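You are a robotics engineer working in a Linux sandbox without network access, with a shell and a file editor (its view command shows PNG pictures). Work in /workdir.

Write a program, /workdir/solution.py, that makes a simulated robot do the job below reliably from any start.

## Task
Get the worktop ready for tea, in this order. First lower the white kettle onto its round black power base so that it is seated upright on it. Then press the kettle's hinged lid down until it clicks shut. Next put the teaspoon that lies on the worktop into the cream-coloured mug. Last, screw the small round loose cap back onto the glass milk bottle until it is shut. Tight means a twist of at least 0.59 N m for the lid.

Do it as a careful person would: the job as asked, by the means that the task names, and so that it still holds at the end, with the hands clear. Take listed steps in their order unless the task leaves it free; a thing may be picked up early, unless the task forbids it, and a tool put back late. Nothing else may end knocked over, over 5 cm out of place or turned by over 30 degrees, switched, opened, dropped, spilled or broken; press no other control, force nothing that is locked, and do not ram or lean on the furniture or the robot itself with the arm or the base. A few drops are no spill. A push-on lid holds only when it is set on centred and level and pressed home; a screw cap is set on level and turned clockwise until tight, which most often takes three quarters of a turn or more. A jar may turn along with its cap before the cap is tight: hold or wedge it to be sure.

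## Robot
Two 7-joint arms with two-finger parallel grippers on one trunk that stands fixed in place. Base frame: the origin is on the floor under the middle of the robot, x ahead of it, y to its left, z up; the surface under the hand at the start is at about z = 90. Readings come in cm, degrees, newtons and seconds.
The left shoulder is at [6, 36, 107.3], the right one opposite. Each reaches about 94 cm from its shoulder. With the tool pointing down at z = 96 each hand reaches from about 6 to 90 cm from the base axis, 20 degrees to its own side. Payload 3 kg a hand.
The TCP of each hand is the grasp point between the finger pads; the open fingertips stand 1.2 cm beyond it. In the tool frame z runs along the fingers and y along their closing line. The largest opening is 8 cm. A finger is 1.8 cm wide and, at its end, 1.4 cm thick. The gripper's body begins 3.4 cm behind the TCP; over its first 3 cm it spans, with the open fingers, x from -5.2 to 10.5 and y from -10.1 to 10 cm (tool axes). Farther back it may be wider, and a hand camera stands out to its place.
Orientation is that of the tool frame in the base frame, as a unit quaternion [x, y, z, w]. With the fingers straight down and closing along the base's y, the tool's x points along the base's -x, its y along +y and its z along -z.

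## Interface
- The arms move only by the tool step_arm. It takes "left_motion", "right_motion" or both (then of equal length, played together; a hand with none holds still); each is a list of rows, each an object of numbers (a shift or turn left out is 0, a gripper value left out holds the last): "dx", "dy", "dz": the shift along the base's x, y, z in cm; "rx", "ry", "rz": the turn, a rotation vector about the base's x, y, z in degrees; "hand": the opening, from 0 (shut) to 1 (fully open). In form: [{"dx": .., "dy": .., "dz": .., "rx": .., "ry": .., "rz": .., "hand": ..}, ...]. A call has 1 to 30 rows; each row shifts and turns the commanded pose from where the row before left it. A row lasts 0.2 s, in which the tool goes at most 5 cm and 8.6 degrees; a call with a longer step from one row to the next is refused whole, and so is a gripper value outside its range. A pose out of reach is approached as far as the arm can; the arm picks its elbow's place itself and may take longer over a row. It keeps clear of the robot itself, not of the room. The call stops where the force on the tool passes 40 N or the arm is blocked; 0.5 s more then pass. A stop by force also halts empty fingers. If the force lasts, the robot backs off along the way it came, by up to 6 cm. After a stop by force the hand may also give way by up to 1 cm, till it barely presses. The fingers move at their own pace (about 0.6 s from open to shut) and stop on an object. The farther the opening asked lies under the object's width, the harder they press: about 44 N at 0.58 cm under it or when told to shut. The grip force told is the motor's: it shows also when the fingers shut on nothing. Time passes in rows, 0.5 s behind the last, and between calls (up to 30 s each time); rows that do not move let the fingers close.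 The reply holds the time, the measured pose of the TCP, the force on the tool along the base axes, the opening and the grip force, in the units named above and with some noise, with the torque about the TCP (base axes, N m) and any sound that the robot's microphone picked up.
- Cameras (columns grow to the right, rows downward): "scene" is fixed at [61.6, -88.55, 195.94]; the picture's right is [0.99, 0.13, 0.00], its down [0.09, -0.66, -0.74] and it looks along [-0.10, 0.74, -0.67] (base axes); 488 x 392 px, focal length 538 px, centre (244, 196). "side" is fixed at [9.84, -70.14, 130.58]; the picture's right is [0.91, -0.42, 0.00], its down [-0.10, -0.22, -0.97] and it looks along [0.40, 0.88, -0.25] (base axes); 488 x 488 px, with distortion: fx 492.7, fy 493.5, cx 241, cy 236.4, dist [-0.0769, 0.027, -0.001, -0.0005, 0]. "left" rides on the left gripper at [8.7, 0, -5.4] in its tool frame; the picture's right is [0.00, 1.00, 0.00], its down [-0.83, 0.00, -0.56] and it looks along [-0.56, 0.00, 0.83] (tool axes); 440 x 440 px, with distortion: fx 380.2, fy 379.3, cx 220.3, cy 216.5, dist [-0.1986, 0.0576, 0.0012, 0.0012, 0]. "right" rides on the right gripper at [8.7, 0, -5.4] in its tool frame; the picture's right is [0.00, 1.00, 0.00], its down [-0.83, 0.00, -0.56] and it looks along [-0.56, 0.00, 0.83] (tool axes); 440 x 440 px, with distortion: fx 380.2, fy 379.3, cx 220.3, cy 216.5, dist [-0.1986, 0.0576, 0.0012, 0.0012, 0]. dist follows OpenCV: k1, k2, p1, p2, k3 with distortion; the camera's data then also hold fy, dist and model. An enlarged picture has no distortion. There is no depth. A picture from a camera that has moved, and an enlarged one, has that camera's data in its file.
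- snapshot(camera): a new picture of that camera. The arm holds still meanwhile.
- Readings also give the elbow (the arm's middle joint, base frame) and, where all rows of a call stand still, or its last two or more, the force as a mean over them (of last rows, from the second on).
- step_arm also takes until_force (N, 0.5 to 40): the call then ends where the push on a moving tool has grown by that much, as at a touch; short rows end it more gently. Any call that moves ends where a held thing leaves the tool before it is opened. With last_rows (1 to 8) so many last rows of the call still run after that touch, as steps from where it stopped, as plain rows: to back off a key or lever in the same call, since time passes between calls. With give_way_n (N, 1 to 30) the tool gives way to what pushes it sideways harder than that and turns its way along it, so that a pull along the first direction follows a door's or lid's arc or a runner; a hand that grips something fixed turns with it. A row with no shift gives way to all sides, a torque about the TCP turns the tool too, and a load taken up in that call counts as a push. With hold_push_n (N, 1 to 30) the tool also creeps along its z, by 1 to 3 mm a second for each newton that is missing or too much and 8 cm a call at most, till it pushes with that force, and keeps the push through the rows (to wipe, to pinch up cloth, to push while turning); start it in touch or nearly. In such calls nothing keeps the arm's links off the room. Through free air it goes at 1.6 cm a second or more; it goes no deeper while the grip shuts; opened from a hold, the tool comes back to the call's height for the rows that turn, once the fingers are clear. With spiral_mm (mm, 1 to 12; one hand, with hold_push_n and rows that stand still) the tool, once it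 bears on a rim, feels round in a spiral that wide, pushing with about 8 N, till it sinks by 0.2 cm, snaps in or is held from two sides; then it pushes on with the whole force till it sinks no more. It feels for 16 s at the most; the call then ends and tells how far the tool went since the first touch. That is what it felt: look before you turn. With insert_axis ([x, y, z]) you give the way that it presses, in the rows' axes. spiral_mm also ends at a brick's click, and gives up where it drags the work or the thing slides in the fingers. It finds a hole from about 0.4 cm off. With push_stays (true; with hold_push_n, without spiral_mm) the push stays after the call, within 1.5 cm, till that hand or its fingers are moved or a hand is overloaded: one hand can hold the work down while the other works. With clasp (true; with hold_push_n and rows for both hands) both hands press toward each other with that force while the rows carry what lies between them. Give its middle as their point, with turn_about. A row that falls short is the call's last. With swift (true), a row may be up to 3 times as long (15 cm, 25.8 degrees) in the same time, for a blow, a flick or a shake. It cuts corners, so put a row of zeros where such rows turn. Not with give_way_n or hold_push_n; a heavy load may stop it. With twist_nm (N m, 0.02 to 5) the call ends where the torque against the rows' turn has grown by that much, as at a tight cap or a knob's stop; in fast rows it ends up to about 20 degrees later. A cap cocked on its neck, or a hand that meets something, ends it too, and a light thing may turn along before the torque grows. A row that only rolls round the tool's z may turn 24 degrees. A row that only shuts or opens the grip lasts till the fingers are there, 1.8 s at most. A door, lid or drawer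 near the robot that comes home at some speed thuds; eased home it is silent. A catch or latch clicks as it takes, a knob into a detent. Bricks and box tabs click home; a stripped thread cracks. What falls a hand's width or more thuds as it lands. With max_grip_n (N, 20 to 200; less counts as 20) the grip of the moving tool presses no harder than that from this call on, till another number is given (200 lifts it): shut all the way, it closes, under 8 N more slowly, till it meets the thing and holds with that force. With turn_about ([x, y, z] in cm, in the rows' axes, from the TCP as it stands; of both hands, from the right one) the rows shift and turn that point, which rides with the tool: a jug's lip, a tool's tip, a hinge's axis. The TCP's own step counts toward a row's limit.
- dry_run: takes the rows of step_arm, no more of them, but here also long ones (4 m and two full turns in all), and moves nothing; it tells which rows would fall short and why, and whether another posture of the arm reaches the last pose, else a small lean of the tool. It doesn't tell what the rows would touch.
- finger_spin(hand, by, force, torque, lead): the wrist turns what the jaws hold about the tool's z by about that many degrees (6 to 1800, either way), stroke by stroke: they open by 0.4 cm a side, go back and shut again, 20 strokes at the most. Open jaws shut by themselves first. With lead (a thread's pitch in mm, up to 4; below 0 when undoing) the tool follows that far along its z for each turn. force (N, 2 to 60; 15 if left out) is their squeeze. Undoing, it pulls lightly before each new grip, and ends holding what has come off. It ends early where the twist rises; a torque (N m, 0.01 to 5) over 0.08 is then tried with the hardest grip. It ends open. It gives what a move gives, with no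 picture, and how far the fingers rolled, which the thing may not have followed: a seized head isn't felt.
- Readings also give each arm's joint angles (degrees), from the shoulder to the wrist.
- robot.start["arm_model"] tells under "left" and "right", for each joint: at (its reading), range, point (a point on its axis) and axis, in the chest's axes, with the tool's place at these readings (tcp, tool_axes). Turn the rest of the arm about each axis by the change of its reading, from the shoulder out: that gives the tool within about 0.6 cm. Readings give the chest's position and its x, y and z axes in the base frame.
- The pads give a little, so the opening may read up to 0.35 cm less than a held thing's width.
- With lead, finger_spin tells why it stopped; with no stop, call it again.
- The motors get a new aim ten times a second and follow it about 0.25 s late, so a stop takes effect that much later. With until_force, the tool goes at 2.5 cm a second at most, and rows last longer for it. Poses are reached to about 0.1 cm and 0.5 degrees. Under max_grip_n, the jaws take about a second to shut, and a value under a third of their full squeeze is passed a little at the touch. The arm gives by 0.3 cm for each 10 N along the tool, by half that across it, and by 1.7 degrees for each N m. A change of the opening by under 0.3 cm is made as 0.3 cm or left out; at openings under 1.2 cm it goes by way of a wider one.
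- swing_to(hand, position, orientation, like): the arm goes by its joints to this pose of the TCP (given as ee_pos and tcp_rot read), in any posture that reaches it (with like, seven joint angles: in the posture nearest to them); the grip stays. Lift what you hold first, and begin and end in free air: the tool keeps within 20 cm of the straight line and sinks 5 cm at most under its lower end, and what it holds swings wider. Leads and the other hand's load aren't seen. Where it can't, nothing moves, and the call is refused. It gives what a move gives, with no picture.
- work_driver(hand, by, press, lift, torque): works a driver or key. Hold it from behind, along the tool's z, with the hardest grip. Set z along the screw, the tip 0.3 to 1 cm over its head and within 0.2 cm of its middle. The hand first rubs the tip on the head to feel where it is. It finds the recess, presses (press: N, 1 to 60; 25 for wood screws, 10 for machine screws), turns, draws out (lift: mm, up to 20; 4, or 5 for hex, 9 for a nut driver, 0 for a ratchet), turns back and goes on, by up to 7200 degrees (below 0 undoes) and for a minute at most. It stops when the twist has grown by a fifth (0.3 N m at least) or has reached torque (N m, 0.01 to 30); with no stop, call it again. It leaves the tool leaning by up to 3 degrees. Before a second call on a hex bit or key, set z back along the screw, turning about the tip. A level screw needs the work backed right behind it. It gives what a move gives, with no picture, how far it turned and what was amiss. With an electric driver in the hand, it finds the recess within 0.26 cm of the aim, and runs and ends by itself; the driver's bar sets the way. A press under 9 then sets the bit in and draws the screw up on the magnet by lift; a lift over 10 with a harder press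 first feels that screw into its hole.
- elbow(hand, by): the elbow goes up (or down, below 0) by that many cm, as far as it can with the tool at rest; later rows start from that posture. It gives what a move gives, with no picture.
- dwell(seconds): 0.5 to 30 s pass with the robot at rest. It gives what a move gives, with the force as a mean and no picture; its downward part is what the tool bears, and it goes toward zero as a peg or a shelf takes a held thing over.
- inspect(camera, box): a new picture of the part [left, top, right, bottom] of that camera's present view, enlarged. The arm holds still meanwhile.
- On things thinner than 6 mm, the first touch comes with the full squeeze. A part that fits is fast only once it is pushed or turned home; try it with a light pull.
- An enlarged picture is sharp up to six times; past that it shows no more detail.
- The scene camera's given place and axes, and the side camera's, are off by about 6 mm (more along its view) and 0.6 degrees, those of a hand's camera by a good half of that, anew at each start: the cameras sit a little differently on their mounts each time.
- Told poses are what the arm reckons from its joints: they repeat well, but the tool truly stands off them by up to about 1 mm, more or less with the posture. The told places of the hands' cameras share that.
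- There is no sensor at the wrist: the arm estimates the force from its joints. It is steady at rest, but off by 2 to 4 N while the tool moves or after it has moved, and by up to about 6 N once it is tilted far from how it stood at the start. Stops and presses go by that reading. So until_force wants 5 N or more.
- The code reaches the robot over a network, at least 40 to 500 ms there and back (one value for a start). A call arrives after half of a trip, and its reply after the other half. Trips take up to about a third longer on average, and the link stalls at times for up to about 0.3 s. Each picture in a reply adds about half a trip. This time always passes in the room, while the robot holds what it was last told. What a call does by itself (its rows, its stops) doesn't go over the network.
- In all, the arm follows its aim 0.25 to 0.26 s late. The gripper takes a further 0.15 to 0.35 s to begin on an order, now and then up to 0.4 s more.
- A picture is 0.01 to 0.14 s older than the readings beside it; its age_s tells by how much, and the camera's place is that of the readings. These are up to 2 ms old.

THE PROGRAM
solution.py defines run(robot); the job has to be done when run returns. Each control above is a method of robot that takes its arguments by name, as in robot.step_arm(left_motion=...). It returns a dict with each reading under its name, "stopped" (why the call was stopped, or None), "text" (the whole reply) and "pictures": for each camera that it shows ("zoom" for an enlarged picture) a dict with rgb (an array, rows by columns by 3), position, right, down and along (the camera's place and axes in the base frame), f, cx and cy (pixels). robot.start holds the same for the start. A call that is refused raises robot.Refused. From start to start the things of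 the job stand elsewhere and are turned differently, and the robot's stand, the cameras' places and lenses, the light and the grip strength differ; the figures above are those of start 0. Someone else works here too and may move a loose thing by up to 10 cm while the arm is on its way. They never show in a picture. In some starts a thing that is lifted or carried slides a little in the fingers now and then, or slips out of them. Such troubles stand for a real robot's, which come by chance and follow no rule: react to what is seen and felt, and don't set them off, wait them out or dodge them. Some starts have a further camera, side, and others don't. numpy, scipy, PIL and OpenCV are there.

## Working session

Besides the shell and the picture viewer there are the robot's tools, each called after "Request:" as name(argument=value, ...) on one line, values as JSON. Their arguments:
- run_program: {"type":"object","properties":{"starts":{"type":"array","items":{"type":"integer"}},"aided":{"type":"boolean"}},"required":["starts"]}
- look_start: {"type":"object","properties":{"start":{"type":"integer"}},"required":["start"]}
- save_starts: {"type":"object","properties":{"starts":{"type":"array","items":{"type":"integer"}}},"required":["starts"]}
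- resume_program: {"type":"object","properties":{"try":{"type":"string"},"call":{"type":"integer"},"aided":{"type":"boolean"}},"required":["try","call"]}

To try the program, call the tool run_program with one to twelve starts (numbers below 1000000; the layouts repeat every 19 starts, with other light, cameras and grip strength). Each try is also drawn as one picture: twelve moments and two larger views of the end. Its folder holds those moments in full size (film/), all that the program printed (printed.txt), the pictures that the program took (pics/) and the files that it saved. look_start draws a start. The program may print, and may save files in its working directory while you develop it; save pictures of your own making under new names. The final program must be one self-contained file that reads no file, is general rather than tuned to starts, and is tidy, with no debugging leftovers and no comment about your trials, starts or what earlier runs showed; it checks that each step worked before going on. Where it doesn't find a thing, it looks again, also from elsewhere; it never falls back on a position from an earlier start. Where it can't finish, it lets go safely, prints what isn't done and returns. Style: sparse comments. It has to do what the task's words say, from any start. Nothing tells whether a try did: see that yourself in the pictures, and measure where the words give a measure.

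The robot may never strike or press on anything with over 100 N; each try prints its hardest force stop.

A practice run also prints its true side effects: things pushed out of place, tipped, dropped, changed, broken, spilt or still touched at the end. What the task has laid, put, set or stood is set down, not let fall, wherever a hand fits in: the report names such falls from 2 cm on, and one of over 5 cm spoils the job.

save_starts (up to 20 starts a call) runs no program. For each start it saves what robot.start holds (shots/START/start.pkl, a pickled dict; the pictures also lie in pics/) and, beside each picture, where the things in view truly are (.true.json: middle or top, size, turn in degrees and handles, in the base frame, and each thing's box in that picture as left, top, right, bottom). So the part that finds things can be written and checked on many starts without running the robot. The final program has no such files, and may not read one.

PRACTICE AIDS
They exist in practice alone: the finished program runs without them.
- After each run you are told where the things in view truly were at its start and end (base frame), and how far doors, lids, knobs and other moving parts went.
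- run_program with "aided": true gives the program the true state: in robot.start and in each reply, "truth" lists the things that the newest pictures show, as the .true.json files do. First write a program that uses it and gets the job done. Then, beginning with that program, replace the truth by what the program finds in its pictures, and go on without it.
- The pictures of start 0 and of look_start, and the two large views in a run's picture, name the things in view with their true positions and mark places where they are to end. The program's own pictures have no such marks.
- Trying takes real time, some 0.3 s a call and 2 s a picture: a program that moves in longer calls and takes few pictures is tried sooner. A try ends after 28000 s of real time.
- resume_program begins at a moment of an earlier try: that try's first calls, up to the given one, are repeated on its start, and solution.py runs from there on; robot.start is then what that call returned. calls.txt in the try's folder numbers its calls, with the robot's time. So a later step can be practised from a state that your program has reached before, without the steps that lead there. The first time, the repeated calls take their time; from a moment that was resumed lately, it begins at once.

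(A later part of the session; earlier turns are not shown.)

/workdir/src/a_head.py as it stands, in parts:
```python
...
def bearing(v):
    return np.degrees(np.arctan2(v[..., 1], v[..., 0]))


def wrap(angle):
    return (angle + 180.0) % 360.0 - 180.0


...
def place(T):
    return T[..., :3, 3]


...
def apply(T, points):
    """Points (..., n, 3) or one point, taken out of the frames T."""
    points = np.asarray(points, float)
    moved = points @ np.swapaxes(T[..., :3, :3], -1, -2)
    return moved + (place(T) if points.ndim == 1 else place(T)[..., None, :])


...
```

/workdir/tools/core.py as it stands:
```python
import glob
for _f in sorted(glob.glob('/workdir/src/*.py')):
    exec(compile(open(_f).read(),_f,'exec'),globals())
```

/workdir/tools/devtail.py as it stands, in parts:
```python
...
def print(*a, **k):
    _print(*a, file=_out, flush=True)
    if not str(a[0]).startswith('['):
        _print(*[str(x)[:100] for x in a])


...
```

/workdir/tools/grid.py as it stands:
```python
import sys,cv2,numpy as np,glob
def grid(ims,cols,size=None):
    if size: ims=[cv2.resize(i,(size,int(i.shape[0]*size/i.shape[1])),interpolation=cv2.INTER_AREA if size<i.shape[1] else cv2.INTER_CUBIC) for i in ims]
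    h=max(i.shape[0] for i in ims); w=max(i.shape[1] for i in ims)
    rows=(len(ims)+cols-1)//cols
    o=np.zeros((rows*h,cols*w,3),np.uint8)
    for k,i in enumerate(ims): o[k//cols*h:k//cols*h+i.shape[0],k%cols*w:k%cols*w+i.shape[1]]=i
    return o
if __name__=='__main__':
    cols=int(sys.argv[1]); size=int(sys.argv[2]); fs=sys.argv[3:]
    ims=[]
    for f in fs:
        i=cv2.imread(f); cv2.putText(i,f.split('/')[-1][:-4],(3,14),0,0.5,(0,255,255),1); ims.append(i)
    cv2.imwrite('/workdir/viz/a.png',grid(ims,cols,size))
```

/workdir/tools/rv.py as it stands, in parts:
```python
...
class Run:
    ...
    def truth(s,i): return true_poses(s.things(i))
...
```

```bash
cd /workdir && cat src/b_arm.py tools/devtail.py tools/rv.py tools/build.sh tools/lg.sh
```

```text
# ---------------------------------------------------------------- the arms

# Balls (joint, x, y, z, radius) that cover the right arm at zero readings, from its shoulder.
LINK_BALLS = np.array([
    (1, 0, -7.5, 0, 6.0), (1, 0, -2, -6, 6.5), (1, 0, 0, -14, 6.5), (1, 0, 0, -24, 8.0),
    (2, 0, 7.5, 0, 6.0), (2, 0, 3, 6, 6.5), (2, 0, 0, 13, 6.2), (2, 0, 0, 19, 6.2),
    (3, 1, 1, 25, 6.2), (3, 5, 3.5, 29, 6.0), (3, 8.2, 6, 31.6, 5.8),
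    (4, 8.2, -6, 31.6, 5.8), (4, 8.2, 0, 31.6, 5.8), (4, 4, -3.5, 35, 6.0), (4, 0.3, -0.5, 40, 6.2),
    (5, 0, 0.5, 47, 6.2), (5, 0, 5, 52, 4.8), (5, 0, 7.7, 57, 3.8), (5, 0, 8.7, 62.5, 4.0),
    (5, 0, 8.2, 70, 5.2), (5, 0, 3, 70, 5.5),
    (6, 0, -1, 70, 5.2), (6, -8.8, 0, 66, 5.0), (6, -7.5, 0, 71, 5.4), (7, -8.8, 0, 77, 4.8)], float)
# Balls (x, y, z, radius) in the tool frame: hand body, wrist buttons, camera and its mount.
HAND_BALLS = np.array(
    [(0, y, -5.6, 2.2) for y in np.linspace(-8.2, 8.2, 7)]
    + [(0, y, -8.0, 3.0) for y in np.linspace(-7.6, 7.6, 5)]
    + [(0, 6.2, -12.2, 3.0), (0, -6.2, -12.2, 3.0), (9.0, 0, -5.8, 2.0), (6.0, 0, -7.8, 1.4)]
    + [(-4.0, y, z, 1.5) for y in (-1.0, 1.0) for z in (-5.6, -7.6)], float)
LINKS, BODY = len(LINK_BALLS), len(LINK_BALLS) + len(HAND_BALLS)
REST = np.array([0.0, -32.0, 0.0, 105.0, 0.0, 100.0, 0.0])


def finger_balls(opening):
    return np.array([(0, s * (opening / 2 + y), z, r) for s in (-1, 1)
                     for y, z, r in ((0.7, 0.3, 1.0), (1.2, -2.0, 1.4))], float)


class Arm:
    """Kinematics of one arm, for many postures at once."""

    def __init__(self, model, chest, mirrored):
        self.low, self.high = np.array(model["range"], float).T
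        self.axes = unit(model["axis"])
        self.points = np.array(model["point"], float) + chest
        self.shoulder = self.points[0].copy()
        tcp = frame(np.array(model["tcp"]) + chest, Rotation.from_matrix(np.array(model["tool_axes"]).T).as_matrix())
        links = self.links(-np.array(model["at"], float)[None])[0]
        self.axes = np.einsum("jab,jb->ja", links[:, :3, :3], self.axes)
        self.points = np.array([apply(T, p) for T, p in zip(links, self.points)])
        self.tcp = links[6] @ tcp
        self.ball_link = LINK_BALLS[:, 0].astype(int) - 1
        self.ball_place = LINK_BALLS[:, 1:4] * [1, -1 if mirrored else 1, 1] + self.shoulder
        stock = RNG.uniform(np.maximum(self.low + 8, -150), np.minimum(self.high - 8, 195), (100000, 7))
        poses = np.concatenate([self.pose(part) for part in np.split(stock, 20)])
        useful = (np.abs(place(poses)[:, 2] - TOP - 25) < 35) & (place(poses)[:, 0] > -10) & (poses[:, 2, 2] < 0.4)
        self.stock, self.index = stock[useful], KDTree(np.c_[place(poses), 20 * poses[:, :3, 2]][useful])

    def links(self, q):
        K = np.cross(np.eye(3), self.axes[:, None, :])
        twist = frame(-(K @ self.points[..., None])[..., 0], K)
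        twist[:, 3, 3] = 0
        a = np.radians(q)[..., None, None]
        T = np.eye(4) + np.sin(a) * twist + (1 - np.cos(a)) * (twist @ twist)
        for j in range(1, 7):
            T[:, j] = T[:, j - 1] @ T[:, j]
        return T

    def pose(self, q):
        return self.links(np.reshape(q, (-1, 7)))[:, 6].reshape(np.shape(q)[:-1] + (4, 4)) @ self.tcp

    def solve(self, goals, q, rounds=30, damping=0.05):
        """Damped least squares from the postures q; gives the postures and which of them arrived."""
        q, busy = np.array(q, float), np.arange(len(q))
        for _ in range(rounds):
            links = self.links(q[busy])
            tool = links[:, 6] @ self.tcp
            miss = np.c_[(place(goals[busy]) - place(tool)) / 30, np.radians(turn_between(tool, goals[busy]))]
            far = norm(miss) > 1.5e-3
            busy, links, tool, miss = busy[far], links[far], tool[far], miss[far]
            if not len(busy):
                break
            axes = (links[..., :3, :3] @ self.axes[..., None])[..., 0]
            points = (links[..., :3, :3] @ self.points[..., None])[..., 0] + place(links)
            Jt = np.concatenate([np.cross(axes, place(tool)[:, None] - points) / 30, axes], -1)
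            miss *= np.minimum(1, 0.6 / norm(miss))[:, None]
            step = Jt @ np.linalg.solve(Jt.transpose(0, 2, 1) @ Jt + damping ** 2 * np.eye(6), miss[..., None])
            q[busy] = np.clip(q[busy] + np.degrees(step[..., 0]), self.low, self.high)
        return q, ~np.isin(np.arange(len(q)), busy)

    def seeds(self, goals):
        """For each goal, one of the stored postures that bring the tool near it."""
        near = self.index.query(np.c_[place(goals), 20 * goals[:, :3, 2]], 12)[1]
        q = self.stock[near[np.arange(len(goals)), RNG.integers(0, 12, len(goals))]]
        poses, middle = self.pose(q), (self.low[6] + self.high[6]) / 2
        roll = bearing((inv(poses) @ goals)[:, :3, 0]) * np.sign(self.axes[6] @ self.tcp[:3, 2])
        q[:, 6] = np.clip(middle + wrap(q[:, 6] + roll - middle), self.low[6], self.high[6])
        return q

    def slack(self, q):
        return np.minimum(q - self.low, self.high - q).min(-1)

    def balls(self, q, riding):
        """Centres (posture, ball, xyz) and radii of the links' balls, then of those riding on the tool."""
        links = self.links(q)
        own = links[:, self.ball_link]
        centres = (own[..., :3, :3] @ self.ball_place[..., None])[..., 0] + place(own)
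        return (np.concatenate([centres, apply(links[:, 6] @ self.tcp, riding[:, :3])], 1),
                np.r_[LINK_BALLS[:, 4], riding[:, 3]])


# ---------------------------------------------------------------- obstacles and path planning

class Solid:
    """Boxes (three ranges), upright cylinders (x, y, radius, low, high) and balls (x, y, z, radius)."""

    def __init__(self, boxes=(), cylinders=(), balls=()):
        self.boxes = np.array(boxes, float).reshape(-1, 3, 2)
        self.cylinders = np.array(cylinders, float).reshape(-1, 5)
        self.balls = np.array(balls, float).reshape(-1, 4)
        hoops = [np.c_[[x, y, z] + (r - 1) * heading(np.arange(0, 360, 25)), np.ones(15)]
                 for x, y, r, low, high in self.cylinders for z in np.arange(low + 1, high, 3.0)]
        self.shell = np.vstack(hoops + [self.balls])
        corners = np.vstack([self.boxes[..., 0], self.boxes[..., 1], self.shell[:, :3] - self.shell[:, 3:] - 3,
                             self.shell[:, :3] + self.shell[:, 3:] + 3])
        self.bounds = corners.min(0) - 12, corners.max(0) + 12

    def distance(self, points):
        """Distance of points from the surface, negative inside; only near ones are told exactly."""
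        result = np.full(points.shape[:-1], 20.0)
        near = ((points > self.bounds[0]) & (points < self.bounds[1])).all(-1)
        points, best = points[near], result[near]
        for box in self.boxes:
            out = np.abs(points - box.mean(1)) - (box[:, 1] - box[:, 0]) / 2
            best = np.minimum(best, norm(np.maximum(out, 0)) + np.minimum(out.max(-1, initial=-99), 0))
        for x, y, radius, low, high in self.cylinders:
            side = np.hypot(points[:, 0] - x, points[:, 1] - y) - radius
            end = np.abs(points[:, 2] - (low + high) / 2) - (high - low) / 2
            best = np.minimum(best, np.hypot(side.clip(0), end.clip(0)) + np.minimum(np.maximum(side, end), 0))
        if len(self.balls):
            best = np.minimum(best, (spacing(points, self.balls[:, :3]) - self.balls[:, 3]).min(-1))
        result[near] = best
        return result


def distance_to(placed, points):
    """Distance of points from the nearest of some solids, each given as (pose, solid)."""
    return np.min([solid.distance(apply(inv(pose), points)) for pose, solid in placed], 0)


Plan = namedtuple("Plan", "index posture score")
Task = namedtuple("Task", "solid poses")


class Space:
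    """The room that one arm and its hand have among the obstacles and over the worktop."""

    def __init__(self, arm, posture, obstacles, worktop, opening):
        self.arm, self.posture, self.obstacles, self.worktop = arm, posture, obstacles, worktop
        self.riding, self.pits = np.vstack([HAND_BALLS, finger_balls(opening)]), []

    def laden(self, balls, pits):
        """Adds a small load, which is not to be taken into the pits."""
        self.riding, self.pits = np.vstack([self.riding, balls]), pits
        return self

    def gaps(self, centres, radii, body, task):
        """Least gap of balls; at a task only the first so many keep off the worktop and its thing.

        Gaps to these two count for more, as their places are known best."""
        least = (distance_to(self.obstacles, centres) - radii).min(-1)
        if task is not None:
            centres, radii = centres[..., :body, :], radii[:body]
            least = np.minimum(least, 2.5 * (task.solid.distance(apply(inv(task.poses), centres)) - radii).min(-1) + 0.5)
        return np.minimum(least, 1.5 * (distance_to([self.worktop], centres) - radii).min(-1))

    def clearance(self, q, task=None):
        """Least gap for each posture; the arm's links count with an extra margin."""
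        centres, radii = self.arm.balls(q.reshape(-1, 7), self.riding)
        padded = radii + (np.arange(len(radii)) < LINKS)
        least = self.gaps(centres[:, 4:].reshape(q.shape[:-1] + (-1, 3)), padded[4:], BODY - 4, task)
        for near, far, margin in ((slice(0, 8), slice(19, None), 1.5), (slice(8, 19), slice(LINKS, None), -1.0)):
            own = spacing(centres[:, near], centres[:, far]) - radii[near, None] - radii[far]
            least = np.minimum(least, own.min((1, 2)).reshape(least.shape) - margin)
        if self.pits:
            least = np.minimum(least, distance_to(self.pits, centres[:, -1]).reshape(least.shape))
        return least

    def passable(self, paths, task, need=0.4):
        """The numbers of the paths along which the hand alone has room."""
        index = np.flatnonzero(norm(place(paths) - self.arm.shoulder).max(1) < 100)
        for step in RNG.permutation(paths.shape[1]):
            here = task and Task(task.solid, np.broadcast_to(task.poses, paths.shape)[index, step])
            centres = apply(paths[index, step], self.riding[:, :3])
            index = index[self.gaps(centres, self.riding[:, 3], len(HAND_BALLS), here) > need]
        return index

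    def sift(self, paths, task=None, merit=0.0, tries=600, need=0.4, thrift=0.004):
        """Ranks the tool paths (path, step) that the arm can follow, each with a posture to start in.

        A task gives the solid that is handled and its pose at every step. Thrift favours postures near the present one."""
        index = self.passable(paths, task, need)
        if not len(index):
            return []
        index = np.resize(RNG.permutation(index), tries)
        q = self.arm.seeds(paths[index, 0])
        q[::4] = self.posture + RNG.normal(0, 12, q[::4].shape)
        q, fine = self.arm.solve(paths[index, 0], q)
        index, track, stride = index[fine], q[fine, None], np.zeros(fine.sum())
        for step in range(1, paths.shape[1]):
            q, fine = self.arm.solve(paths[index, step], track[:, -1], rounds=7, damping=0.02)
            stride = np.maximum(stride, np.abs(q - track[:, -1]).max(1, initial=0))
            fine &= stride < 28
            index, track, stride = index[fine], np.concatenate([track, q[:, None]], 1)[fine], stride[fine]
        if not len(index):
            return []
        gap = self.clearance(track, task and Task(task.solid, np.broadcast_to(task.poses, paths.shape)[index]))
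        slack = self.arm.slack(track).min(1)
        score = (np.minimum(gap.min(1), 3) + 0.3 * np.minimum(gap, 4).mean(1) + 0.12 * np.minimum(slack, 18)
                 - 0.05 * stride + np.broadcast_to(merit, len(paths))[index]
                 - thrift * norm(track[:, 0] - self.posture) - 0.003 * norm(track[:, 0, :5] - REST[:5]))
        return [Plan(index[i], track[i, 0], score[i]) for i in np.argsort(-score) if gap[i].min() > need and slack[i] > 4]

    def route(self, goal, margin=2.5, rounds=700):
        """Postures that lead to the goal by straight joint moves (bidirectional RRT), or None."""
        start = self.posture
        ends = self.clearance(np.array([start, goal])) - 0.15

        def free(a, b):
            q = np.linspace(a, b, int(np.abs(b - a).max() / 2.0) + 2)
            need = np.minimum(ends[0] + 0.08 * norm(q - start), ends[1] + 0.08 * norm(q - goal))
            return (self.clearance(q) >= np.minimum(need, margin)).all()

        def grow(tree, target):
            nodes, parents = tree
            i = int(np.argmin(norm(np.array(nodes) - target)))
            way = target - nodes[i]
            new = nodes[i] + way * min(1.0, RNG.uniform(15, 70) / max(norm(way), 1e-6))
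            if not free(nodes[i], new):
                return None
            nodes.append(new)
            parents.append(i)
            return new

        def branch(tree):
            i, out = len(tree[0]) - 1, []
            while i >= 0:
                out.append(tree[0][i])
                i = tree[1][i]
            return out

        if free(start, goal):
            return [start, goal]
        trees = [([start], [-1]), ([goal], [-1])]
        for k in range(rounds):
            target = start + RNG.uniform() * (goal - start) + RNG.normal(0, 30 + 0.1 * k, 7)
            reached = new = grow(trees[k % 2], np.clip(target, self.arm.low + 4, self.arm.high - 4))
            while reached is not None:
                reached = grow(trees[1 - k % 2], new)
                if reached is not None and norm(reached - new) < 1e-6:
                    return self.shorten(branch(trees[0])[::-1] + branch(trees[1])[1:], free)
        return None

    @staticmethod
    def shorten(path, free):
        for _ in range(30):
            if len(path) < 3:
                break
            i, j = np.sort(RNG.choice(len(path) - 1, 2, replace=False))
            a, b = (path[k] + RNG.uniform() * (path[k + 1] - path[k]) for k in (i, j))
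            if free(a, b):
                path = path[:i + 1] + [a, b] + path[j + 1:]
        out, i = [path[0]], 0
        while i < len(path) - 1:
            i = next(j for j in range(len(path) - 1, i, -1) if j == i + 1 or free(path[i], path[j]))
            out.append(path[i])
        return out


# ================================================================ development only
import json as _json, time as _time, traceback as _tb
np.set_printoptions(precision=2, suppress=True, linewidth=220)
_NAMES = {'kettle': 'kettle', 'base': 'kettle base', 'mug': 'mug', 'spoon': 'teaspoon', 'bottle': 'glass milk bottle', 'cap': 'lid', 'timer': 'kitchen timer'}
_T, _META, _STATE = {}, [], {'n': 0, 'tag': '', 't': 0, 'k': None, 'calls': 0}


def _wanted(t):
    if t['name'] == 'lid':
        return t['size'][0] < 6
    if t['name'] == 'mug':
        return bool(_STATE['k']) and norm(apply(inv(_STATE['k'].room), np.array(t['centre']))[:2] - [-16.4, -68.6]) > 5
    return True


def _true(name):
    t = _T.get(_NAMES.get(name))
    if t is None:
        return None
    c = np.array(t.get('centre', t.get('top')), float)
    y = t.get('yaw', 0)
    c[2] = t['foot_top_z'][0] if 'foot_top_z' in t else c[2] - 1.7
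    return upright(c - {'kettle': 3.1, 'mug': 1.9}.get(name, 0) * heading(y), y)


def _err(k, name, pose):
    t = _true(name)
    if t is None or pose is None:
        return 'at %s' % (None if pose is None else np.r_[place(pose), yaw_of(pose)])
    return 'err %s yaw %.1f tilt %s%s' % (place(pose) - place(t), wrap(yaw_of(pose) - yaw_of(t)) * k.kinds[name].turns, _T[_NAMES[name]].get('tilt'), ' XXX' if norm(level(place(pose) - place(t))) > 1.5 else '')


_out, _print = open('log.txt', 'w'), print


def print(*a, **k):
    _print(*a, file=_out, flush=True)
    if not str(a[0]).startswith('['):
        _print(*[str(x)[:100] for x in a])


def _log(*a):
    print('[%5.1f #%d p%d]' % (_STATE['t'], _STATE['calls'], _STATE['n']), *a, flush=True)


def _patch(cls, name):
    def deco(f):
        old = getattr(cls, name)
        setattr(cls, name, lambda self, *a, **k: f(old, self, *a, **k))
    return deco


@_patch(Rig, 'call')
def _(old, self, name, **k):
    _STATE['calls'] += 1
    r = old(self, name, **k)
    _STATE['t'] = r.get('t', _STATE['t'])
    for t in filter(_wanted, r.get('truth') or []):
        p = _T.get(t['name'])
        if p and 'now' in t and abs(t['now'] - p['now']) > 1:
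            _log('   truth:', t['name'], p['now'], '->', t['now'])
        if p and t['name'] in _NAMES.values() and norm(np.subtract(t.get('centre', t.get('top')), p.get('centre', p.get('top')))) > 1 and name == 'snapshot':
            _log('   truth: moved', t['name'], p.get('centre', p.get('top')), '->', t.get('centre', t.get('top')), t.get('yaw'), t.get('tilt'))
        _T[t['name']] = t
    if (r.get('stopped') and not (k.get('until_force') and 'as much as was asked' in r['stopped'] and len(_STATE.get('down', '')))) or r.get('heard'):
        _log('   ', name, 'stopped:', (r.get('stopped') or '')[:110], 'heard:', r.get('heard'))
    return r


@_patch(Rig, 'snapshot')
def _(old, self, hand):
    p = old(self, hand)
    tool = self.pose(hand)
    k = _STATE['k']
    _STATE['n'] += 1
    _META.append(dict(hand=hand, tool=tool.tolist(), mount=self.mounts[hand].tolist(), opening=self.opening(hand), tag=_STATE['tag'], t=_STATE['t'],
                      truth=self.read.get('truth'), at={n: v.tolist() for n, v in k.at.items()} if k else {}, room=k.room.tolist() if k else None))
    return p


@_patch(Kitchen, '__init__')
def _(old, self, rig):
    old(self, rig)
    _STATE['k'] = self
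    for t in filter(_wanted, rig.robot.start.get('truth') or []):
        _T[t['name']] = t
    _STATE['k'] = self
    _log('room', place(self.room), yaw_of(self.room))


@_patch(Kitchen, 'survey')
def _(old, self, *a):
    _STATE['tag'] = 'survey'
    r = old(self, *a)
    _log('surveyed; room', place(self.room), yaw_of(self.room), r)
    _STATE['tag'] = ''
    return r


@_patch(Kitchen, 'locate')
def _(old, self, name, *a, **k):
    _STATE['tag'] = 'locate ' + name
    try:
        return old(self, name, *a, **k)
    finally:
        _STATE['tag'] = ''


_find, _like = find, likeness


def likeness(*a, **k):
    _STATE['like'] = _like(*a, **k)
    return _STATE['like']


def find(chart, kind, *a, **k):
    pose, score = _find(chart, kind, *a, **k)
    K = _STATE['k']
    name = next((n for n in K.kinds if K.kinds[n] is kind), None)
    _log('find', name, '%.2f' % score, _err(K, name, pose))
    return pose, score


@_patch(Kitchen, 'confirm')
def _(old, self, name, picture):
    _META[-1]['tag'] = 'confirm ' + name
    before = _err(self, name, self.at.get(name))
    try:
        pose = old(self, name, picture)
        _log('confirm', name, '%.2f' % _STATE['like'], _err(self, name, pose))
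    except Trouble:
        _log('confirm', name, '%.2f' % _STATE['like'], 'FAILED; expected', before)
        raise
    return pose


_sih, _sim, _marked = spoon_in_hand, spoon_in_mug, marked


def spoon_in_hand(picture, tool, held, rolled):
    _META[-1]['tag'] = 'inhand'
    h, score = _sih(picture, tool, held, rolled)
    t = _T.get('teaspoon')
    _log('spoon_in_hand %.2f' % score, 'rolled', rolled, 'pitch %.0f' % norm(turn_between(held, h)), 'shift', place(h) - place(held),
         'centre', apply(tool @ inv(h), [0, 0, 0.7]), t and (t['centre'], t.get('tilt')))
    return h, score


def spoon_in_mug(picture, mug):
    _META[-1]['tag'] = 'inmug'
    score = _sim(picture, mug)
    _log('spoon_in_mug %.2f' % score)
    return score


def marked(pictures, marks, poses, room):
    r = _marked(pictures, marks, poses, room)
    if _STATE.get('step') == 'shut_lid':
        _log('lid marked %.2f' % r)
    return r


@_patch(Tea, 'cap_is_held')
def _(old, self, picture, cap):
    _META[-1]['tag'] = 'capheld'
    t = _T.get('lid')
    _log('cap_is_held', np.array([likeness([picture], KINDS["cap"], lifted(cap, -s), []) for s in np.arange(0, 0.9, 0.1)]), _err(self, 'cap', cap))
    return old(self, picture, cap)


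@_patch(Tea, 'screw')
def _(old, self, hand, sweep):
    _STATE['tw'], _STATE['side'] = [], []
    try:
        r = old(self, hand, sweep)
        _log('screwed %.2f' % r, 'sweep', sweep, place(self.rig.pose(hand)))
        _STATE['after'] = 1
        return r
    finally:
        _log('twists', *['%.0f' % (100 * t) for t in _STATE['tw']])
        _log('sides', *['%.0f' % t for t in _STATE['side']])


@_patch(Rig, 'twist')
def _(old, self, hand):
    _STATE['tw'].append(old(self, hand))
    _STATE['side'].append(np.hypot(*self.read[hand + '_force'][:2]))
    return old(self, hand)


@_patch(Rig, 'weight')
def _(old, self, hand):
    t = _T.get(_NAMES[_STATE['carry']])
    _STATE['legs'].append('%.0f:%.1f/%.2f%s' % (10 * (place(self.pose(hand))[2] - _STATE['z']), old(self, hand), self.opening(hand), '/%d' % t.get('tilt', 0) if self.read.get('truth') and t else ''))
    return old(self, hand)


@_patch(Kitchen, 'reach')
def _(old, self, hand, plans, *a):
    p = old(self, hand, plans, *a)
    if p.score:
        _log('reach', hand, 'n', len(plans), 'score %.1f' % p.score, p.posture.round(), 'off %.1f' % np.abs(self.rig.joints(hand) - p.posture).max())
    return p


@_patch(Rig, 'grip')
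def _(old, self, hand, opening, *a):
    w = old(self, hand, opening, *a)
    if _STATE.pop('after', 0):
        _log('let go', self.read[hand + '_wrist_torque'], self.read[hand + '_force'])
    if opening == 0:
        _STATE['z'] = place(self.pose(hand))[2]
        _log('grip', hand, self.opening(hand), self.read[hand + '_finger_force'], place(self.pose(hand)))
    return w


@_patch(Porter, 'set_down')
def _(old, self, hand, *a, **k):
    _STATE['down'] = 'x'
    r = old(self, hand, *a, **k)
    _STATE['down'] = ''
    _log('set_down', hand, '%.2f' % r, self.rig.read[hand + '_force'], self.rig.read[hand + '_wrist_torque'], self.rig.opening(hand))
    return r


@_patch(Porter, 'carry')
def _(old, self, hand, name, plans, *a, **k):
    if plans:
        t = plans[0].track
        _log('carry', name, hand, 'from', place(t[0]), 'yaw', yaw_of(t[[0, -1]]).round(), 'to', place(t[-1]), 'lift %.1f %.1f' % (place(t[1])[2] - TOP, place(t)[:, 2].max() - TOP), 'open', plans[0].grasp.opening)
    _STATE['carry'], _STATE['legs'] = name, []
    try:
        return old(self, hand, name, plans, *a, **k)
    finally:
        _log('legs', *_STATE['legs'])


for _n in ('seat_kettle', 'shut_lid', 'put_spoon', 'cap_bottle', 'return_bottle', 'stand_clear'):
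    def _wrap(n):
        old = getattr(Tea, n)

        def step(self, *a):
            _log('=====', n)
            _STATE['step'] = n
            try:
                return old(self, *a)
            except Trouble as e:
                _log('TROUBLE', e)
                raise
        step.__name__, step.__doc__ = n, old.__doc__
        setattr(Tea, n, step)
    _wrap(_n)


_run = run


def run(robot):
    try:
        _run(robot)
    finally:
        _log('end; cpu %.0f' % _time.process_time())
        _json.dump(_META, open('meta.json', 'w'))
import sys; sys.path.insert(0,'/workdir/tools')
from vz import *
import os
def run_dir(r,s=None): return glob.glob(f'/workdir/runs/{int(r):03d}_start{"*" if s is None else s}')[0]
class Run:
    def __init__(s,r,st=None):
        s.dir=run_dir(r,st); s.meta=json.load(open(s.dir+'/meta.json')); s.start=int(s.dir.split('start')[1])
        s.files=sorted(f for f in glob.glob(s.dir+'/pics/*.png') if not os.path.basename(f).startswith('000_'))[-len(s.meta):]
        s.room=np.array(s.meta[-1]['room']) if s.meta[-1]['room'] else None
    def pic(s,i):
        m=s.meta[i]; d=raw(s.files[i]); T=np.array(m['tool']); p=Picture(d,T@np.array(m['mount'])); p.rgb=d['rgb']; p.data=d; p.tool=T
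        for side in(-1,1): p.blank(apply(T,(FINGER_HULL+[0,m['opening']/2,0])*[1,side,1]))
        return p
    def things(s,i):
        th={}
        for m in s.meta[:i+1]:
            for t in m['truth'] or []:
                if wanted(t,s.room): th[t['name']]=t
        return th
    def truth(s,i): return true_poses(s.things(i))
    def at(s,i): return {n:np.array(v) for n,v in s.meta[i]['at'].items()}
    def tagged(s,t): return [i for i,m in enumerate(s.meta) if m['tag']==t]
def show(p,items,k=1,label=''):
    im=cv2.resize(bright(p.rgb),None,fx=k,fy=k,interpolation=cv2.INTER_CUBIC)
    for kind,pose in items:
        pts,_=traced(p,kind.outline,pose,[(pose,kind.solid)]); overlay(None,p.pixels(apply(pose,pts)),k,im=im)
    cv2.putText(im,label,(4,16),0,0.55,(0,255,255),1); return im
def wanted(t,room):
    if t['name']=='lid': return t['size'][0]<6
    if t['name']=='mug': return norm(apply(inv(room),np.array(t['centre']))[:2]-[-16.4,-68.6])>4
    return True
#!/bin/bash
# build.sh final | dev | truth
cd /workdir; cat src/*.py > solution.py
if [ "$1" != final ]; then cat tools/devtail.py >> solution.py; echo "OVERRIDE = $([ "$1" = truth ] && echo True || echo False)" >> solution.py; fi
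[ -n "$2" ] && cat $2 >> solution.py
python3 -c "import ast;ast.parse(open('solution.py').read())" && wc -l solution.py
#!/bin/bash
# lg.sh run start [extra exclusion regex]
f=$(ls -d /workdir/runs/$(printf %03d $1)_start$2)/log.txt
grep -vE "reach |find (basin|scale|timer)|truth: moved mug|^[a-z_]+: ${3:+|$3}" $f | sed -E 's/; the commanded.*heard/ heard/; s/  +/ /g' | cut -c1-${W:-200}
```

```bash
cd /workdir && for s in 11 12 13 14 15 16 17 18; do echo "== $s"; W=330 tools/lg.sh 26 $s | awk '/===== shut_lid/{exit} {print}' | grep -E "carry|legs|grip|set_down|TROUBLE|stopped|truth" | head -24; done; ls exp tools
```

```text
== 11
[ 37.8 #25 p8] carry kettle left from [53.57 34.11 90. ] yaw [114. -93.] to [52.79 32.19 90. ] lift 1.3 1.3 open 4.0
[ 72.6 #36 p10] grip left 0.3 49.5 [ 58.79 36.35 107.92]
[ 95.9 #47 p10] set_down left -0.03 [-0.1, 0.1, -6.1] [0.27, 0.48, 0.22] 0.3
[100.4 #49 p10] legs 14:9.9/0.30/1 12:7.0/0.30/0 13:8.6/0.30/0 13:8.7/0.30/0 13:7.8/0.30/0 13:7.9/0.30/0 12:8.2/0.30/1 13:8.9/0.30/0 13:7.2/0.30/1 13:8.6/0.30/0
[103.5 #52 p11] carry kettle left from [52.34 32.92 90. ] yaw [ -91. -103.] to [98.06 47.36 91.7 ] lift 1.3 3.7 open 4.6
[126.9 #63 p13] grip left 2.55 49.8 [ 52.23 23.47 107.9 ]
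[151.8 #75 p13] set_down left -0.17 [-0.4, 2.0, 2.2] [-0.71, 0.06, -0.12] 2.55
[157.1 #77 p13] legs 13:6.4/2.55/2 13:5.7/2.55/0 14:4.7/2.55/0 12:4.8/2.55/1 13:5.0/2.55/1 14:5.3/2.55/1 34:6.6/2.55/1 37:2.7/2.55/1 37:5.7/2.55/1 37:4.8/2.55/1 37:5.4/2.55/1
== 12
[ 42.0 #28 p9] carry kettle left from [55.85 28.38 90. ] yaw [ 77. -73.] to [60.77 37.62 90. ] lift 1.3 1.3 open 4.0
[ 80.6 #39 p11] grip left 0.39 41.2 [ 61.32 26.6 107.98]
[ 98.0 #48 p11] set_down left 0.14 [-0.5, -0.4, -8.0] [0.11, 0.5, 0.16] 0.42
[102.0 #50 p11] legs 12:9.0/0.42/1 14:8.8/0.42/0 13:8.5/0.42/1 13:8.3/0.42/2 13:9.4/0.42/1 13:10.7/0.42/2 13:9.2/0.42/1 13:9.3/0.42/2
[105.1 #53 p12] carry kettle left from [60.25 38.09 90. ] yaw [-69. -93.] to [95.94 41.12 91.7 ] lift 1.3 3.7 open 4.6
[128.6 #64 p14] grip left 2.49 40.7 [ 63.51 29.58 107.9 ]
[147.7 #74 p14] set_down left -0.05 [-1.9, 0.0, -2.5] [-0.58, -0.18, 0.1] 2.49
[152.8 #76 p14] legs 13:7.4/2.49/0 13:7.0/2.49/0 13:7.4/2.49/0 26:9.0/2.49/0 37:8.1/2.49/0 37:7.8/2.49/0 37:7.5/2.49/0 38:9.5/2.49/0 36:7.6/2.49/0
== 13
[ 50.8 #27 p9] carry kettle left from [50.83 43.6 90. ] yaw [-63. -74.] to [92.42 44.37 91.7 ] lift 1.3 3.7 open 4.6
[ 78.3 #37 p11] grip left 2.65 37.5 [ 54.96 35.59 107.92]
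[103.6 #48 p11] set_down left 2.26 [0.7, -3.3, -3.6] [-0.56, -0.14, 0.41] 2.63
[106.3 #49 p11] step_arm stopped: stopped in row 9 (left hand): the force on the tool changed by as much as was asked heard: None
[111.4 #51 p11] legs 11:7.7/2.59/4 14:0.7/2.65/5 13:1.3/2.63/5 13:2.1/2.61/5 12:0.3/2.61/5 22:6.5/2.61/4 37:7.1/2.61/4 39:3.7/2.59/6 44:-6.2/2.65/16 52:7.9/2.65/15
[116.3 #53 p11] truth: kettle lid 81.8 -> -0.0
[116.3 #53 p11] swing_to stopped: heard: click
[128.7 #61 p14] TROUBLE the kettle is no longer where it was
[133.5 #62 p14] swing_to stopped: stopped (left hand): the held thing left the tool heard: thud
[133.5 #62 p14] TROUBLE the left arm left its way: stopped (left hand): the held thing left the tool; the commanded pose is now the measured one
[184.8 #89 p22] TROUBLE the kettle is no longer where it was
[288.1 #147 p40] TROUBLE the kettle is no longer where it was
[394.4 #204 p58] TROUBLE the kettle is no longer where it was
[497.1 #261 p76] TROUBLE the kettle is no longer where it was
[602.4 #319 p94] TROUBLE the kettle is no longer where it was
[710.4 #377 p112] TROUBLE the kettle is no longer where it was
== 14
[ 42.2 #28 p9] carry kettle left from [45.48 46.6 90. ] yaw [ 70. -46.] to [46.6 47.3 90. ] lift 1.3 1.3 open 4.0
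[ 70.1 #38 p11] grip left 0.29 37.3 [ 50.94 44.41 107.87]
[ 84.8 #45 p11] set_down left 0.00 [3.1, 2.4, -4.9] [-0.31, 0.79, -0.04] 0.29
[ 89.1 #47 p11] legs 13:6.9/0.29/0 13:7.1/0.29/0 12:7.5/0.29/0 12:6.9/0.29/0 14:6.8/0.29/0 13:6.7/0.29/0
[ 92.3 #50 p12] carry kettle left from [46.41 47.17 90. ] yaw [-47. -88.] to [93.8 45.12 91.7 ] lift 1.3 3.7 open 4.6
[116.2 #61 p14] grip left 2.53 37.3 [ 52.5 40.58 107.88]
[141.2 #73 p14] set_down left -0.11 [1.9, 1.9, 2.7] [-0.59, 0.56, -0.11] 2.53
[146.3 #75 p14] legs 13:3.8/2.53/1 13:2.8/2.53/1 13:4.6/2.53/0 13:5.3/2.53/0 13:2.6/2.53/0 13:4.1/2.53/0 24:4.0/2.53/0 36:3.5/2.53/0 37:2.6/2.53/1 37:1.8/2.53/0 37:2.8/2.53/0
== 15
[ 47.0 #31 p9] carry kettle left from [10.55 70.05 90. ] yaw [ 19. -35.] to [ 46.7 103.64 91.7 ] lift 1.3 3.7 open 4.6
[ 70.8 #41 p11] grip left 2.5 43.8 [ 19.02 72.93 107.97]
[ 95.8 #53 p11] set_down left -0.19 [-1.6, -0.6, 1.5] [-0.87, -0.55, 0.39] 2.5
[101.0 #55 p11] legs 14:8.7/2.50/0 13:6.3/2.50/0 13:6.7/2.50/1 12:7.9/2.50/0 13:5.4/2.50/0 13:6.6/2.50/0 25:6.6/2.50/0 37:6.0/2.50/1 37:5.8/2.50/0 38:5.0/2.50/0 37:4.3/2.50/0
== 16
[ 35.2 #27 p9] carry kettle left from [42.08 34.94 90. ] yaw [ 43. -86.] to [83.75 36.51 91.7 ] lift 1.3 3.7 open 4.6
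[ 53.7 #36 p11] grip left 2.55 43.3 [ 48.73 41.14 107.89]
[ 74.1 #47 p11] set_down left -0.03 [2.4, 0.0, 1.3] [-0.61, 0.46, -0.06] 2.55
[ 78.4 #49 p11] legs 13:7.3/2.55/1 13:3.3/2.55/1 14:3.9/2.55/1 32:4.7/2.55/1 37:5.5/2.55/1 36:3.6/2.55/1 37:4.5/2.55/1 38:4.5/2.55/1 38:4.2/2.55/1 37:4.8/2.55/1
== 17
[ 49.0 #27 p9] carry kettle left from [40.29 37.24 90. ] yaw [ -5. -88.] to [94.79 41.91 91.7 ] lift 1.3 3.7 open 4.6
[ 74.2 #37 p11] grip left 2.64 40.5 [ 49.43 36.06 107.9 ]
[104.1 #50 p11] set_down left 0.03 [-3.1, 2.4, 1.4] [0.12, 0.28, -0.28] 2.57
[110.0 #52 p11] legs 12:6.2/2.57/4 15:5.3/2.57/2 12:6.3/2.57/2 13:7.0/2.57/3 13:5.8/2.57/3 13:5.4/2.57/2 23:6.3/2.57/3 37:6.2/2.57/3 37:5.0/2.57/3 37:7.0/2.57/3 37:7.5/2.57/3 38:6.5/2.57/3
== 18
[ 48.9 #29 p9] carry kettle left from [49.65 38.83 90. ] yaw [ -90. -107.] to [95.4 52.13 91.7 ] lift 7.8 7.8 open 4.6
[ 79.6 #41 p11] grip left 2.49 48.2 [ 49.8 29.73 107.94]
[111.8 #54 p11] set_down left 0.57 [1.4, 0.7, -2.4] [-0.29, -0.38, 0.28] 2.45
[116.6 #56 p11] set_down left 0.60 [2.1, 0.3, -2.6] [-0.5, -0.43, 0.2] 2.45
[121.5 #58 p11] set_down left 0.59 [1.8, 0.6, -2.9] [-0.33, -0.05, 0.19] 2.45
[126.2 #60 p11] set_down left 0.57 [2.6, -0.2, -1.5] [-0.54, -0.11, 0.11] 2.45
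[131.0 #62 p11] set_down left 0.61 [2.4, -0.3, -2.0] [-0.44, -0.4, 0.07] 2.45
[135.9 #64 p11] set_down left 0.62 [1.4, -0.2, -4.8] [-0.38, -0.48, 0.39] 2.45
[140.6 #66 p11] set_down left 0.60 [1.8, 0.3, -3.2] [-0.43, -0.47, 0.15] 2.45
[160.7 #70 p11] set_down left 0.12 [0.4, 0.0, -6.2] [-0.49, -0.48, 0.49] 2.45
[166.2 #72 p11] legs 79:12.5/2.49/1 78:10.8/2.49/0 78:8.1/2.49/1 78:9.9/2.49/0 77:11.1/2.47/2 79:9.1/2.47/2 78:10.6/2.45/3 77:10.3/2.45/2 80:10.4/2.45/3 77:11.0/2.45/2 79:9.7/2.45/2
[166.2 #72 p11] TROUBLE the base's recess is not to be felt
[218.8 #100 p18] carry kettle left from [48.67 38.75 90. ] yaw [ -84. -105.] to [96.16 51.15 91.7 ] lift 11.0 11.0 open 4.6
[246.1 #113 p20] grip left 2.55 48.0 [ 49.33 29.75 107.98]
[248.9 #114 p20] truth: kettle lid 81.8 -> -0.0
[248.9 #114 p20] step_arm stopped: heard: click
[277.7 #126 p20] set_down left 10.21 [1.0, 0.0, -9.7] [-0.01, 0.25, 0.31] 0.19
[284.0 #127 p20] step_arm stopped: stopped in row 26 (left hand): the force on the tool changed by as much as was asked heard: None
[289.0 #129 p20] legs 110:11.8/2.49/42 110:11.9/2.47/42 110:9.9/2.47/42 110:9.9/2.47/42 111:9.2/2.47/42 110:9.8/2.47/42 110:9.1/2.47/42 111:9.4/2.45/42 116:-1.1/2.45/46
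[289.0 #129 p20] TROUBLE the left hand did not get where it should: None
[295.3 #131 p20] swing_to stopped: heard: thud
[401.2 #192 p39] TROUBLE the kettle is no longer where it was
[523.0 #257 p58] TROUBLE the kettle is no longer where it was
[642.4 #320 p77] TROUBLE the kettle is no longer where it was
exp:
__pycache__
lib.py
mugs.npy
mugs.pkl
mugs.py
mugs2.py
mugs3.py
p1.txt
p2.txt
pp.py
sih.py

tools:
__pycache__
build.sh
cam.py
core.py
core1.py
data.py
dbg.py
devtail.py
evc.py
evf.py
fake.py
fing.py
grid.py
lg.sh
mont.py
plan.py
room.py
rv.py
scan1.py
scan2.py
summ.py
vz.py
```

```bash
cd /workdir && ls runs | tail -50; ls runs/027_start18 runs/027_start18/pics; cat runs/027_start18/printed.txt | head -40; ls -t exp | head -10
```

```text
002_start0
003_start2
004_start7
005_start9
006_start17
007_start0
008_start4
009_start4
010_start4
011_start4
012_start18
013_start18
014_start18
015_start7
016_start0
017_start0
018_start1
018_start10
018_start2
018_start3
018_start4
018_start5
018_start6
018_start7
018_start8
018_start9
019_start4
020_start7
021_start7
022_start7
023_start3
024_start4
025_start0
025_start4
025_start7
026_start11
026_start12
026_start13
026_start14
026_start15
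026_start16
026_start17
026_start18
027_start18
028_start18
029_start13
030_start13
runs/027_start18:
calls.txt
film
film.png
pics
printed.txt
solution.py

runs/027_start18/pics:
144_left.json
144_left.png
Traceback (most recent call last):
  File "solution.py", line 3, in run
    print(r["left_ee_pos"], r["left_tcp_rot"], r["left_gripper_width"], r["left_force"], r["left_wrist_torque"])
          ~^^^^^^^^^^^^^^^
KeyError: 'left_ee_pos'
pp.py
p1.txt
p2.txt
mugs2.py
mugs3.py
mugs.npy
mugs.pkl
mugs.py
sih.py
lib.py
```

```bash
cd /workdir && cat > exp/g1.py <<'EOF'
import sys; sys.path.insert(0,'/workdir/tools')
from rv import *
import re
np.set_printoptions(precision=2,suppress=True,linewidth=200)
R=Run(26,13); print([t for t in R.meta[10]['truth'] if 'kettle' in t['name']])
for d in sorted(glob.glob('/workdir/runs/0[12]*')):
    if not os.path.exists(d+'/meta.json') or not os.path.exists(d+'/log.txt'): continue
    L=open(d+'/log.txt').read().split('\n')
    try: R=Run(int(os.path.basename(d)[:3]),int(d.split('start')[1]))
    except Exception as e: continue
    for i,l in enumerate(L):
        m=re.match(r'\[.* p(\d+)\] grip (\w+) ([\d.]+) ([\d.]+) \[(.*)\]',l)
        if m and 2<float(m[3])<3:
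            p=int(m[1])-1
            if not R.meta[p]['truth']: continue
            K=R.truth(p)['kettle']; T=np.array(R.meta[p]['tool']); T[:3,3]=np.array(m[5].split(),float)
            h=inv(K)@T; cam=apply(h,[8.7,0,-5.4])
            legs=next((x for x in L[i:] if 'legs' in x),'')
            sd=next((x for x in L[i:] if 'set_down' in x),'')
            print(os.path.basename(d),m[2],m[3],m[4],place(h),'az %.0f'%wrap(bearing(h[:3,2])-180),'cam',cam[:2],'tilt',' '.join(re.findall(r'/(\d+)(?= |$)',legs)),'|',sd.split('set_down')[-1][:12])
EOF
python3 exp/g1.py
```

```text
[{'name': 'kettle', 'centre': [52.4, 41.2, 99.8], 'size': [21.9, 15.6, 19.6], 'yaw': -62.0, 'tilt': 0, 'foot_top_z': [90.0, 109.6], 'handles': [[56.7, 32.9, 101.3]]}, {'name': 'kettle base', 'top': [92.6, 44.6, 91.7], 'size': [2.0, 2.0], 'yaw': 120.0}, {'name': 'kettle lid', 'centre': [53.4, 39.3, 115.6], 'handles': [[54.3, 37.4, 117.6]], 'moves': 'turns', 'axis': [0.89, 0.46, 0.0], 'pivot': [53.7, 38.5, 109.9], 'now': 81.8, 'shut_open': [0.0, 82.0]}, {'name': 'kettle switch', 'centre': [44.9, 34.6, 92.2], 'handles': [[44.6, 34.2, 92.6]], 'moves': 'turns', 'axis': [0.84, -0.54, 0.0], 'pivot': [47.0, 37.9, 92.2], 'now': 0.0, 'shut_open': [0.0, 14.0]}]
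018_start1 left 2.58 38.5 [ 9.03 -0.06 17.97] az -60 cam [19.26 -0.37] tilt  |  left -0.16 
018_start10 left 2.57 49.0 [ 9.08  0.   17.97] az 67 cam [19.2   1.58] tilt  |  left -0.16 
018_start2 left 2.58 44.3 [ 9.08 -0.05 17.92] az -62 cam [19.3  -0.74] tilt  |  left -0.12 
018_start3 left 2.56 47.1 [ 9.06 -0.02 17.92] az -66 cam [19.21 -1.33] tilt  |  left -0.12 
018_start4 left 2.53 45.9 [ 8.97 -0.03 17.96] az -72 cam [18.91 -2.46] tilt  |  left 5.14 [
018_start5 left 2.59 42.8 [ 9.03  0.02 17.92] az 52 cam [5.47 9.62] tilt  |  left -0.14 
018_start6 left 2.62 38.4 [ 9.01 -0.02 17.92] az -58 cam [19.25  0.03] tilt  |  left -0.11 
018_start7 left 2.59 45.1 [ 9.05  0.08 17.98] az 52 cam [5.6  9.71] tilt  |  left -0.19 
018_start8 left 2.55 44.6 [ 9.   -0.02 17.92] az -70 cam [19.01 -2.19] tilt  |  left 0.53 [
018_start9 left 2.61 50.6 [ 9.05  0.01 17.89] az 61 cam [4.01 8.92] tilt  |  left -0.10 
025_start0 left 2.54 44.1 [ 8.9   0.15 18.  ] az -68 cam [18.98 -1.62] tilt 2 0 1 1 1 1 1 1 |  left -0.12 
025_start4 left 2.49 45.9 [ 8.73  0.08 17.96] az -58 cam [ 4.28 -9.14] tilt 1 0 0 0 2 2 1 1 2 2 1 2 |  left -0.13 
025_start7 left 2.45 45.4 [ 8.84  0.6  17.91] az 56 cam [4.68 9.96] tilt 2 2 2 1 1 1 1 1 2 2 1 |  left -0.19 
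026_start11 left 2.55 49.8 [ 8.93  0.14 17.9 ] az -54 cam [19.15  0.81] tilt 2 0 0 1 1 1 1 1 1 1 1 |  left -0.17 
026_start12 left 2.49 40.7 [ 8.73  0.2  17.9 ] az -64 cam [18.9  -0.93] tilt 0 0 0 0 0 0 0 0 0 |  left -0.05 
026_start13 left 2.65 37.5 [ 9.26 -0.37 17.92] az -71 cam [19.23 -2.69] tilt 4 5 5 5 5 4 4 6 16 15 |  left 2.26 [
026_start14 left 2.53 37.3 [ 8.77 -0.06 17.88] az -56 cam [ 4.62 -9.42] tilt 1 1 0 0 0 0 0 0 1 0 0 |  left -0.11 
026_start15 left 2.5 43.8 [ 8.67  0.34 17.97] az -66 cam [ 2.94 -8.14] tilt 0 0 1 0 0 0 0 1 0 0 0 |  left -0.19 
026_start16 left 2.55 43.3 [ 9.02  0.   17.89] az -66 cam [19.18 -1.32] tilt 1 1 1 1 1 1 1 1 1 1 |  left -0.03 
026_start17 left 2.64 40.5 [ 9.13  0.18 17.9 ] az -65 cam [19.31 -0.97] tilt 4 2 2 3 3 2 3 3 3 3 3 3 |  left 0.03 [
026_start18 left 2.49 48.2 [ 8.67  0.1  17.94] az -49 cam [18.78  1.75] tilt 1 0 1 0 2 2 3 2 3 2 2 |  left 0.57 [
026_start18 left 2.55 48.0 [ 8.87 -0.07 17.98] az -50 cam [ 5.72 -9.82] tilt 42 42 42 42 42 42 42 42 46 |  left 10.21 
```

```bash
cd /workdir && cat tools/vz.py | head -60; ls runs/028_start18/pics runs/029_start13/pics runs/030_start13/pics; cat runs/028_start18/printed.txt | cut -c1-600; cat runs/028_start18/solution.py
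```

```text
import sys; sys.path.insert(0,'/workdir/tools')
from core import *
from grid import grid
import pickle,json,glob,time
np.set_printoptions(precision=2,suppress=True,linewidth=200)
def load(s): return pickle.load(open(f'/workdir/shots/{s}/start.pkl','rb'))
def truth(s):
    th={}
    for f in glob.glob(f'/workdir/shots/{s}/pics/*.true.json'):
        for t in json.load(open(f))['things']: th[t['name']]=t
    return th
def raw(path):
    p=json.load(open(path[:-4]+'.json')); p['rgb']=cv2.imread(path)[:,:,::-1].copy(); return p
def bright(rgb,g=.65): return (255*(rgb[:,:,::-1]/255.)**g).astype(np.uint8).copy()
def overlay(rgb,pix,k=2,col=(0,255,0),im=None):
    if im is None: im=cv2.resize(bright(rgb),None,fx=k,fy=k,interpolation=cv2.INTER_CUBIC)
    for u in pix.reshape(-1,2): cv2.circle(im,tuple(((u+.5)*k*16-8).astype(int).tolist()),8,col,-1,cv2.LINE_AA,4)
    return im
def save(ims,cols,size=None,name='a'): cv2.imwrite(f'/workdir/viz/{name}.png',grid(ims,cols,size))
TIMER={0:(69,48),1:(69,53),2:(64,58),3:(69,53),4:(64,48),6:(69,48),7:(74,48),8:(69,53),9:(69,53),10:(69,48),11:(74,48),12:(74,53),13:(74,48),14:(69,53),16:(64,48),17:(64,48),18:(69,53)}
def true_room(s):
    s%=19
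    return (upright([44,124.2,90],45) if s in(5,15) else upright([TIMER[s][0]+40.5,TIMER[s][1]+7.5,90],0))@frame([0,1.4,0])
def tool(d,h): return frame(d[h+'_ee_pos'],Rotation.from_quat(d[h+'_tcp_rot']).as_matrix())
def startpics(d):
    out=[]
    for h in HANDS:
        data=d['pictures'][h]; T=tool(d,h); m=true_mount(data,inv(T)@camera_pose(data),8); p=Picture(data,T@m); p.rgb=data['rgb']
        for s in(-1,1): p.blank(apply(T,(FINGER_HULL+[0,4,0])*[1,s,1]))
        out.append(p)
    for c in('scene','side'):
        if c in d['pictures']: data=d['pictures'][c]; p=Picture(data,camera_pose(data)); p.rgb=data['rgb']; out.append(p)
    return out
def plane(p,F,axes,ur,vr,ppc,step=2,at=(0,0,0)):
    U,V=np.meshgrid(np.arange(ur[0],ur[1],1/ppc),np.arange(vr[1],vr[0],-1/ppc))
    P=np.zeros(U.shape+(3,))+at; P[...,axes[0]]=U; P[...,axes[1]]=V
    m=p.pixels(apply(F,P)).astype(np.float32); im=bright(cv2.remap(p.rgb,m,None,cv2.INTER_CUBIC)); o=im.copy()
    for a in np.arange(np.ceil(ur[0]/step)*step,ur[1]+.01,step):
        x=int(round((a-ur[0])*ppc)); cv2.line(o,(x,0),(x,o.shape[0]),(0,255,255),1); cv2.putText(im,'%g'%a,(x+1,10),0,0.35,(255,255,0),1)
    for a in np.arange(np.ceil(vr[0]/step)*step,vr[1]+.01,step):
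        y=int(round((vr[1]-a)*ppc)); cv2.line(o,(0,y),(o.shape[1],y),(0,255,255),1); cv2.putText(im,'%g'%a,(0,y-1),0,0.35,(255,255,0),1)
    return cv2.addWeighted(im,0.82,o,0.18,0)

NAMES={'kettle':'kettle','base':'kettle base','mug':'mug','spoon':'teaspoon','bottle':'glass milk bottle','cap':'lid','timer':'kitchen timer'}
def true_poses(th,room=None):
    out={}
    for n,k in NAMES.items():
        if k not in th: continue
        t=th[k]; c=np.array(t.get('centre',t.get('top')),float); y=t.get('yaw',0)
        c[2]=t['foot_top_z'][0] if 'foot_top_z' in t else c[2]-1.7
        out[n]=upright(c-{'kettle':3.1,'mug':1.9}.get(n,0)*heading(y),y)
    if room is not None:
        out.setdefault('cap',room@frame([-54.5,-73.9,0])); out.setdefault('timer',room@frame([-40.5,-8.9,0])); out['basin']=room@frame([-28,-93.2,0]); out['scale']=room@frame([-34.3,-41.9,0])
    return out
runs/028_start18/pics:
143_left.json
143_left.png

runs/029_start13/pics:
050_left.json
050_left.png

runs/030_start13/pics:
054_left.json
054_left.png
Traceback (most recent call last):
  File "solution.py", line 3, in run
    print(r["left_ee_pos"], r["left_tcp_rot"], r["left_gripper_width"], r["left_force"], r["left_wrist_torque"])
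          ~^^^^^^^^^^^^^^^
KeyError: 'left_ee_pos'
def run(robot):
    r = robot.snapshot(camera="left")
    print(r["left_ee_pos"], r["left_tcp_rot"], r["left_gripper_width"], r["left_force"], r["left_wrist_torque"])
    print([t for t in r["truth"] if t["name"] == "kettle"])
    robot.snapshot(camera="scene")
    robot.inspect(camera="scene", box=[170, 60, 330, 220])
```

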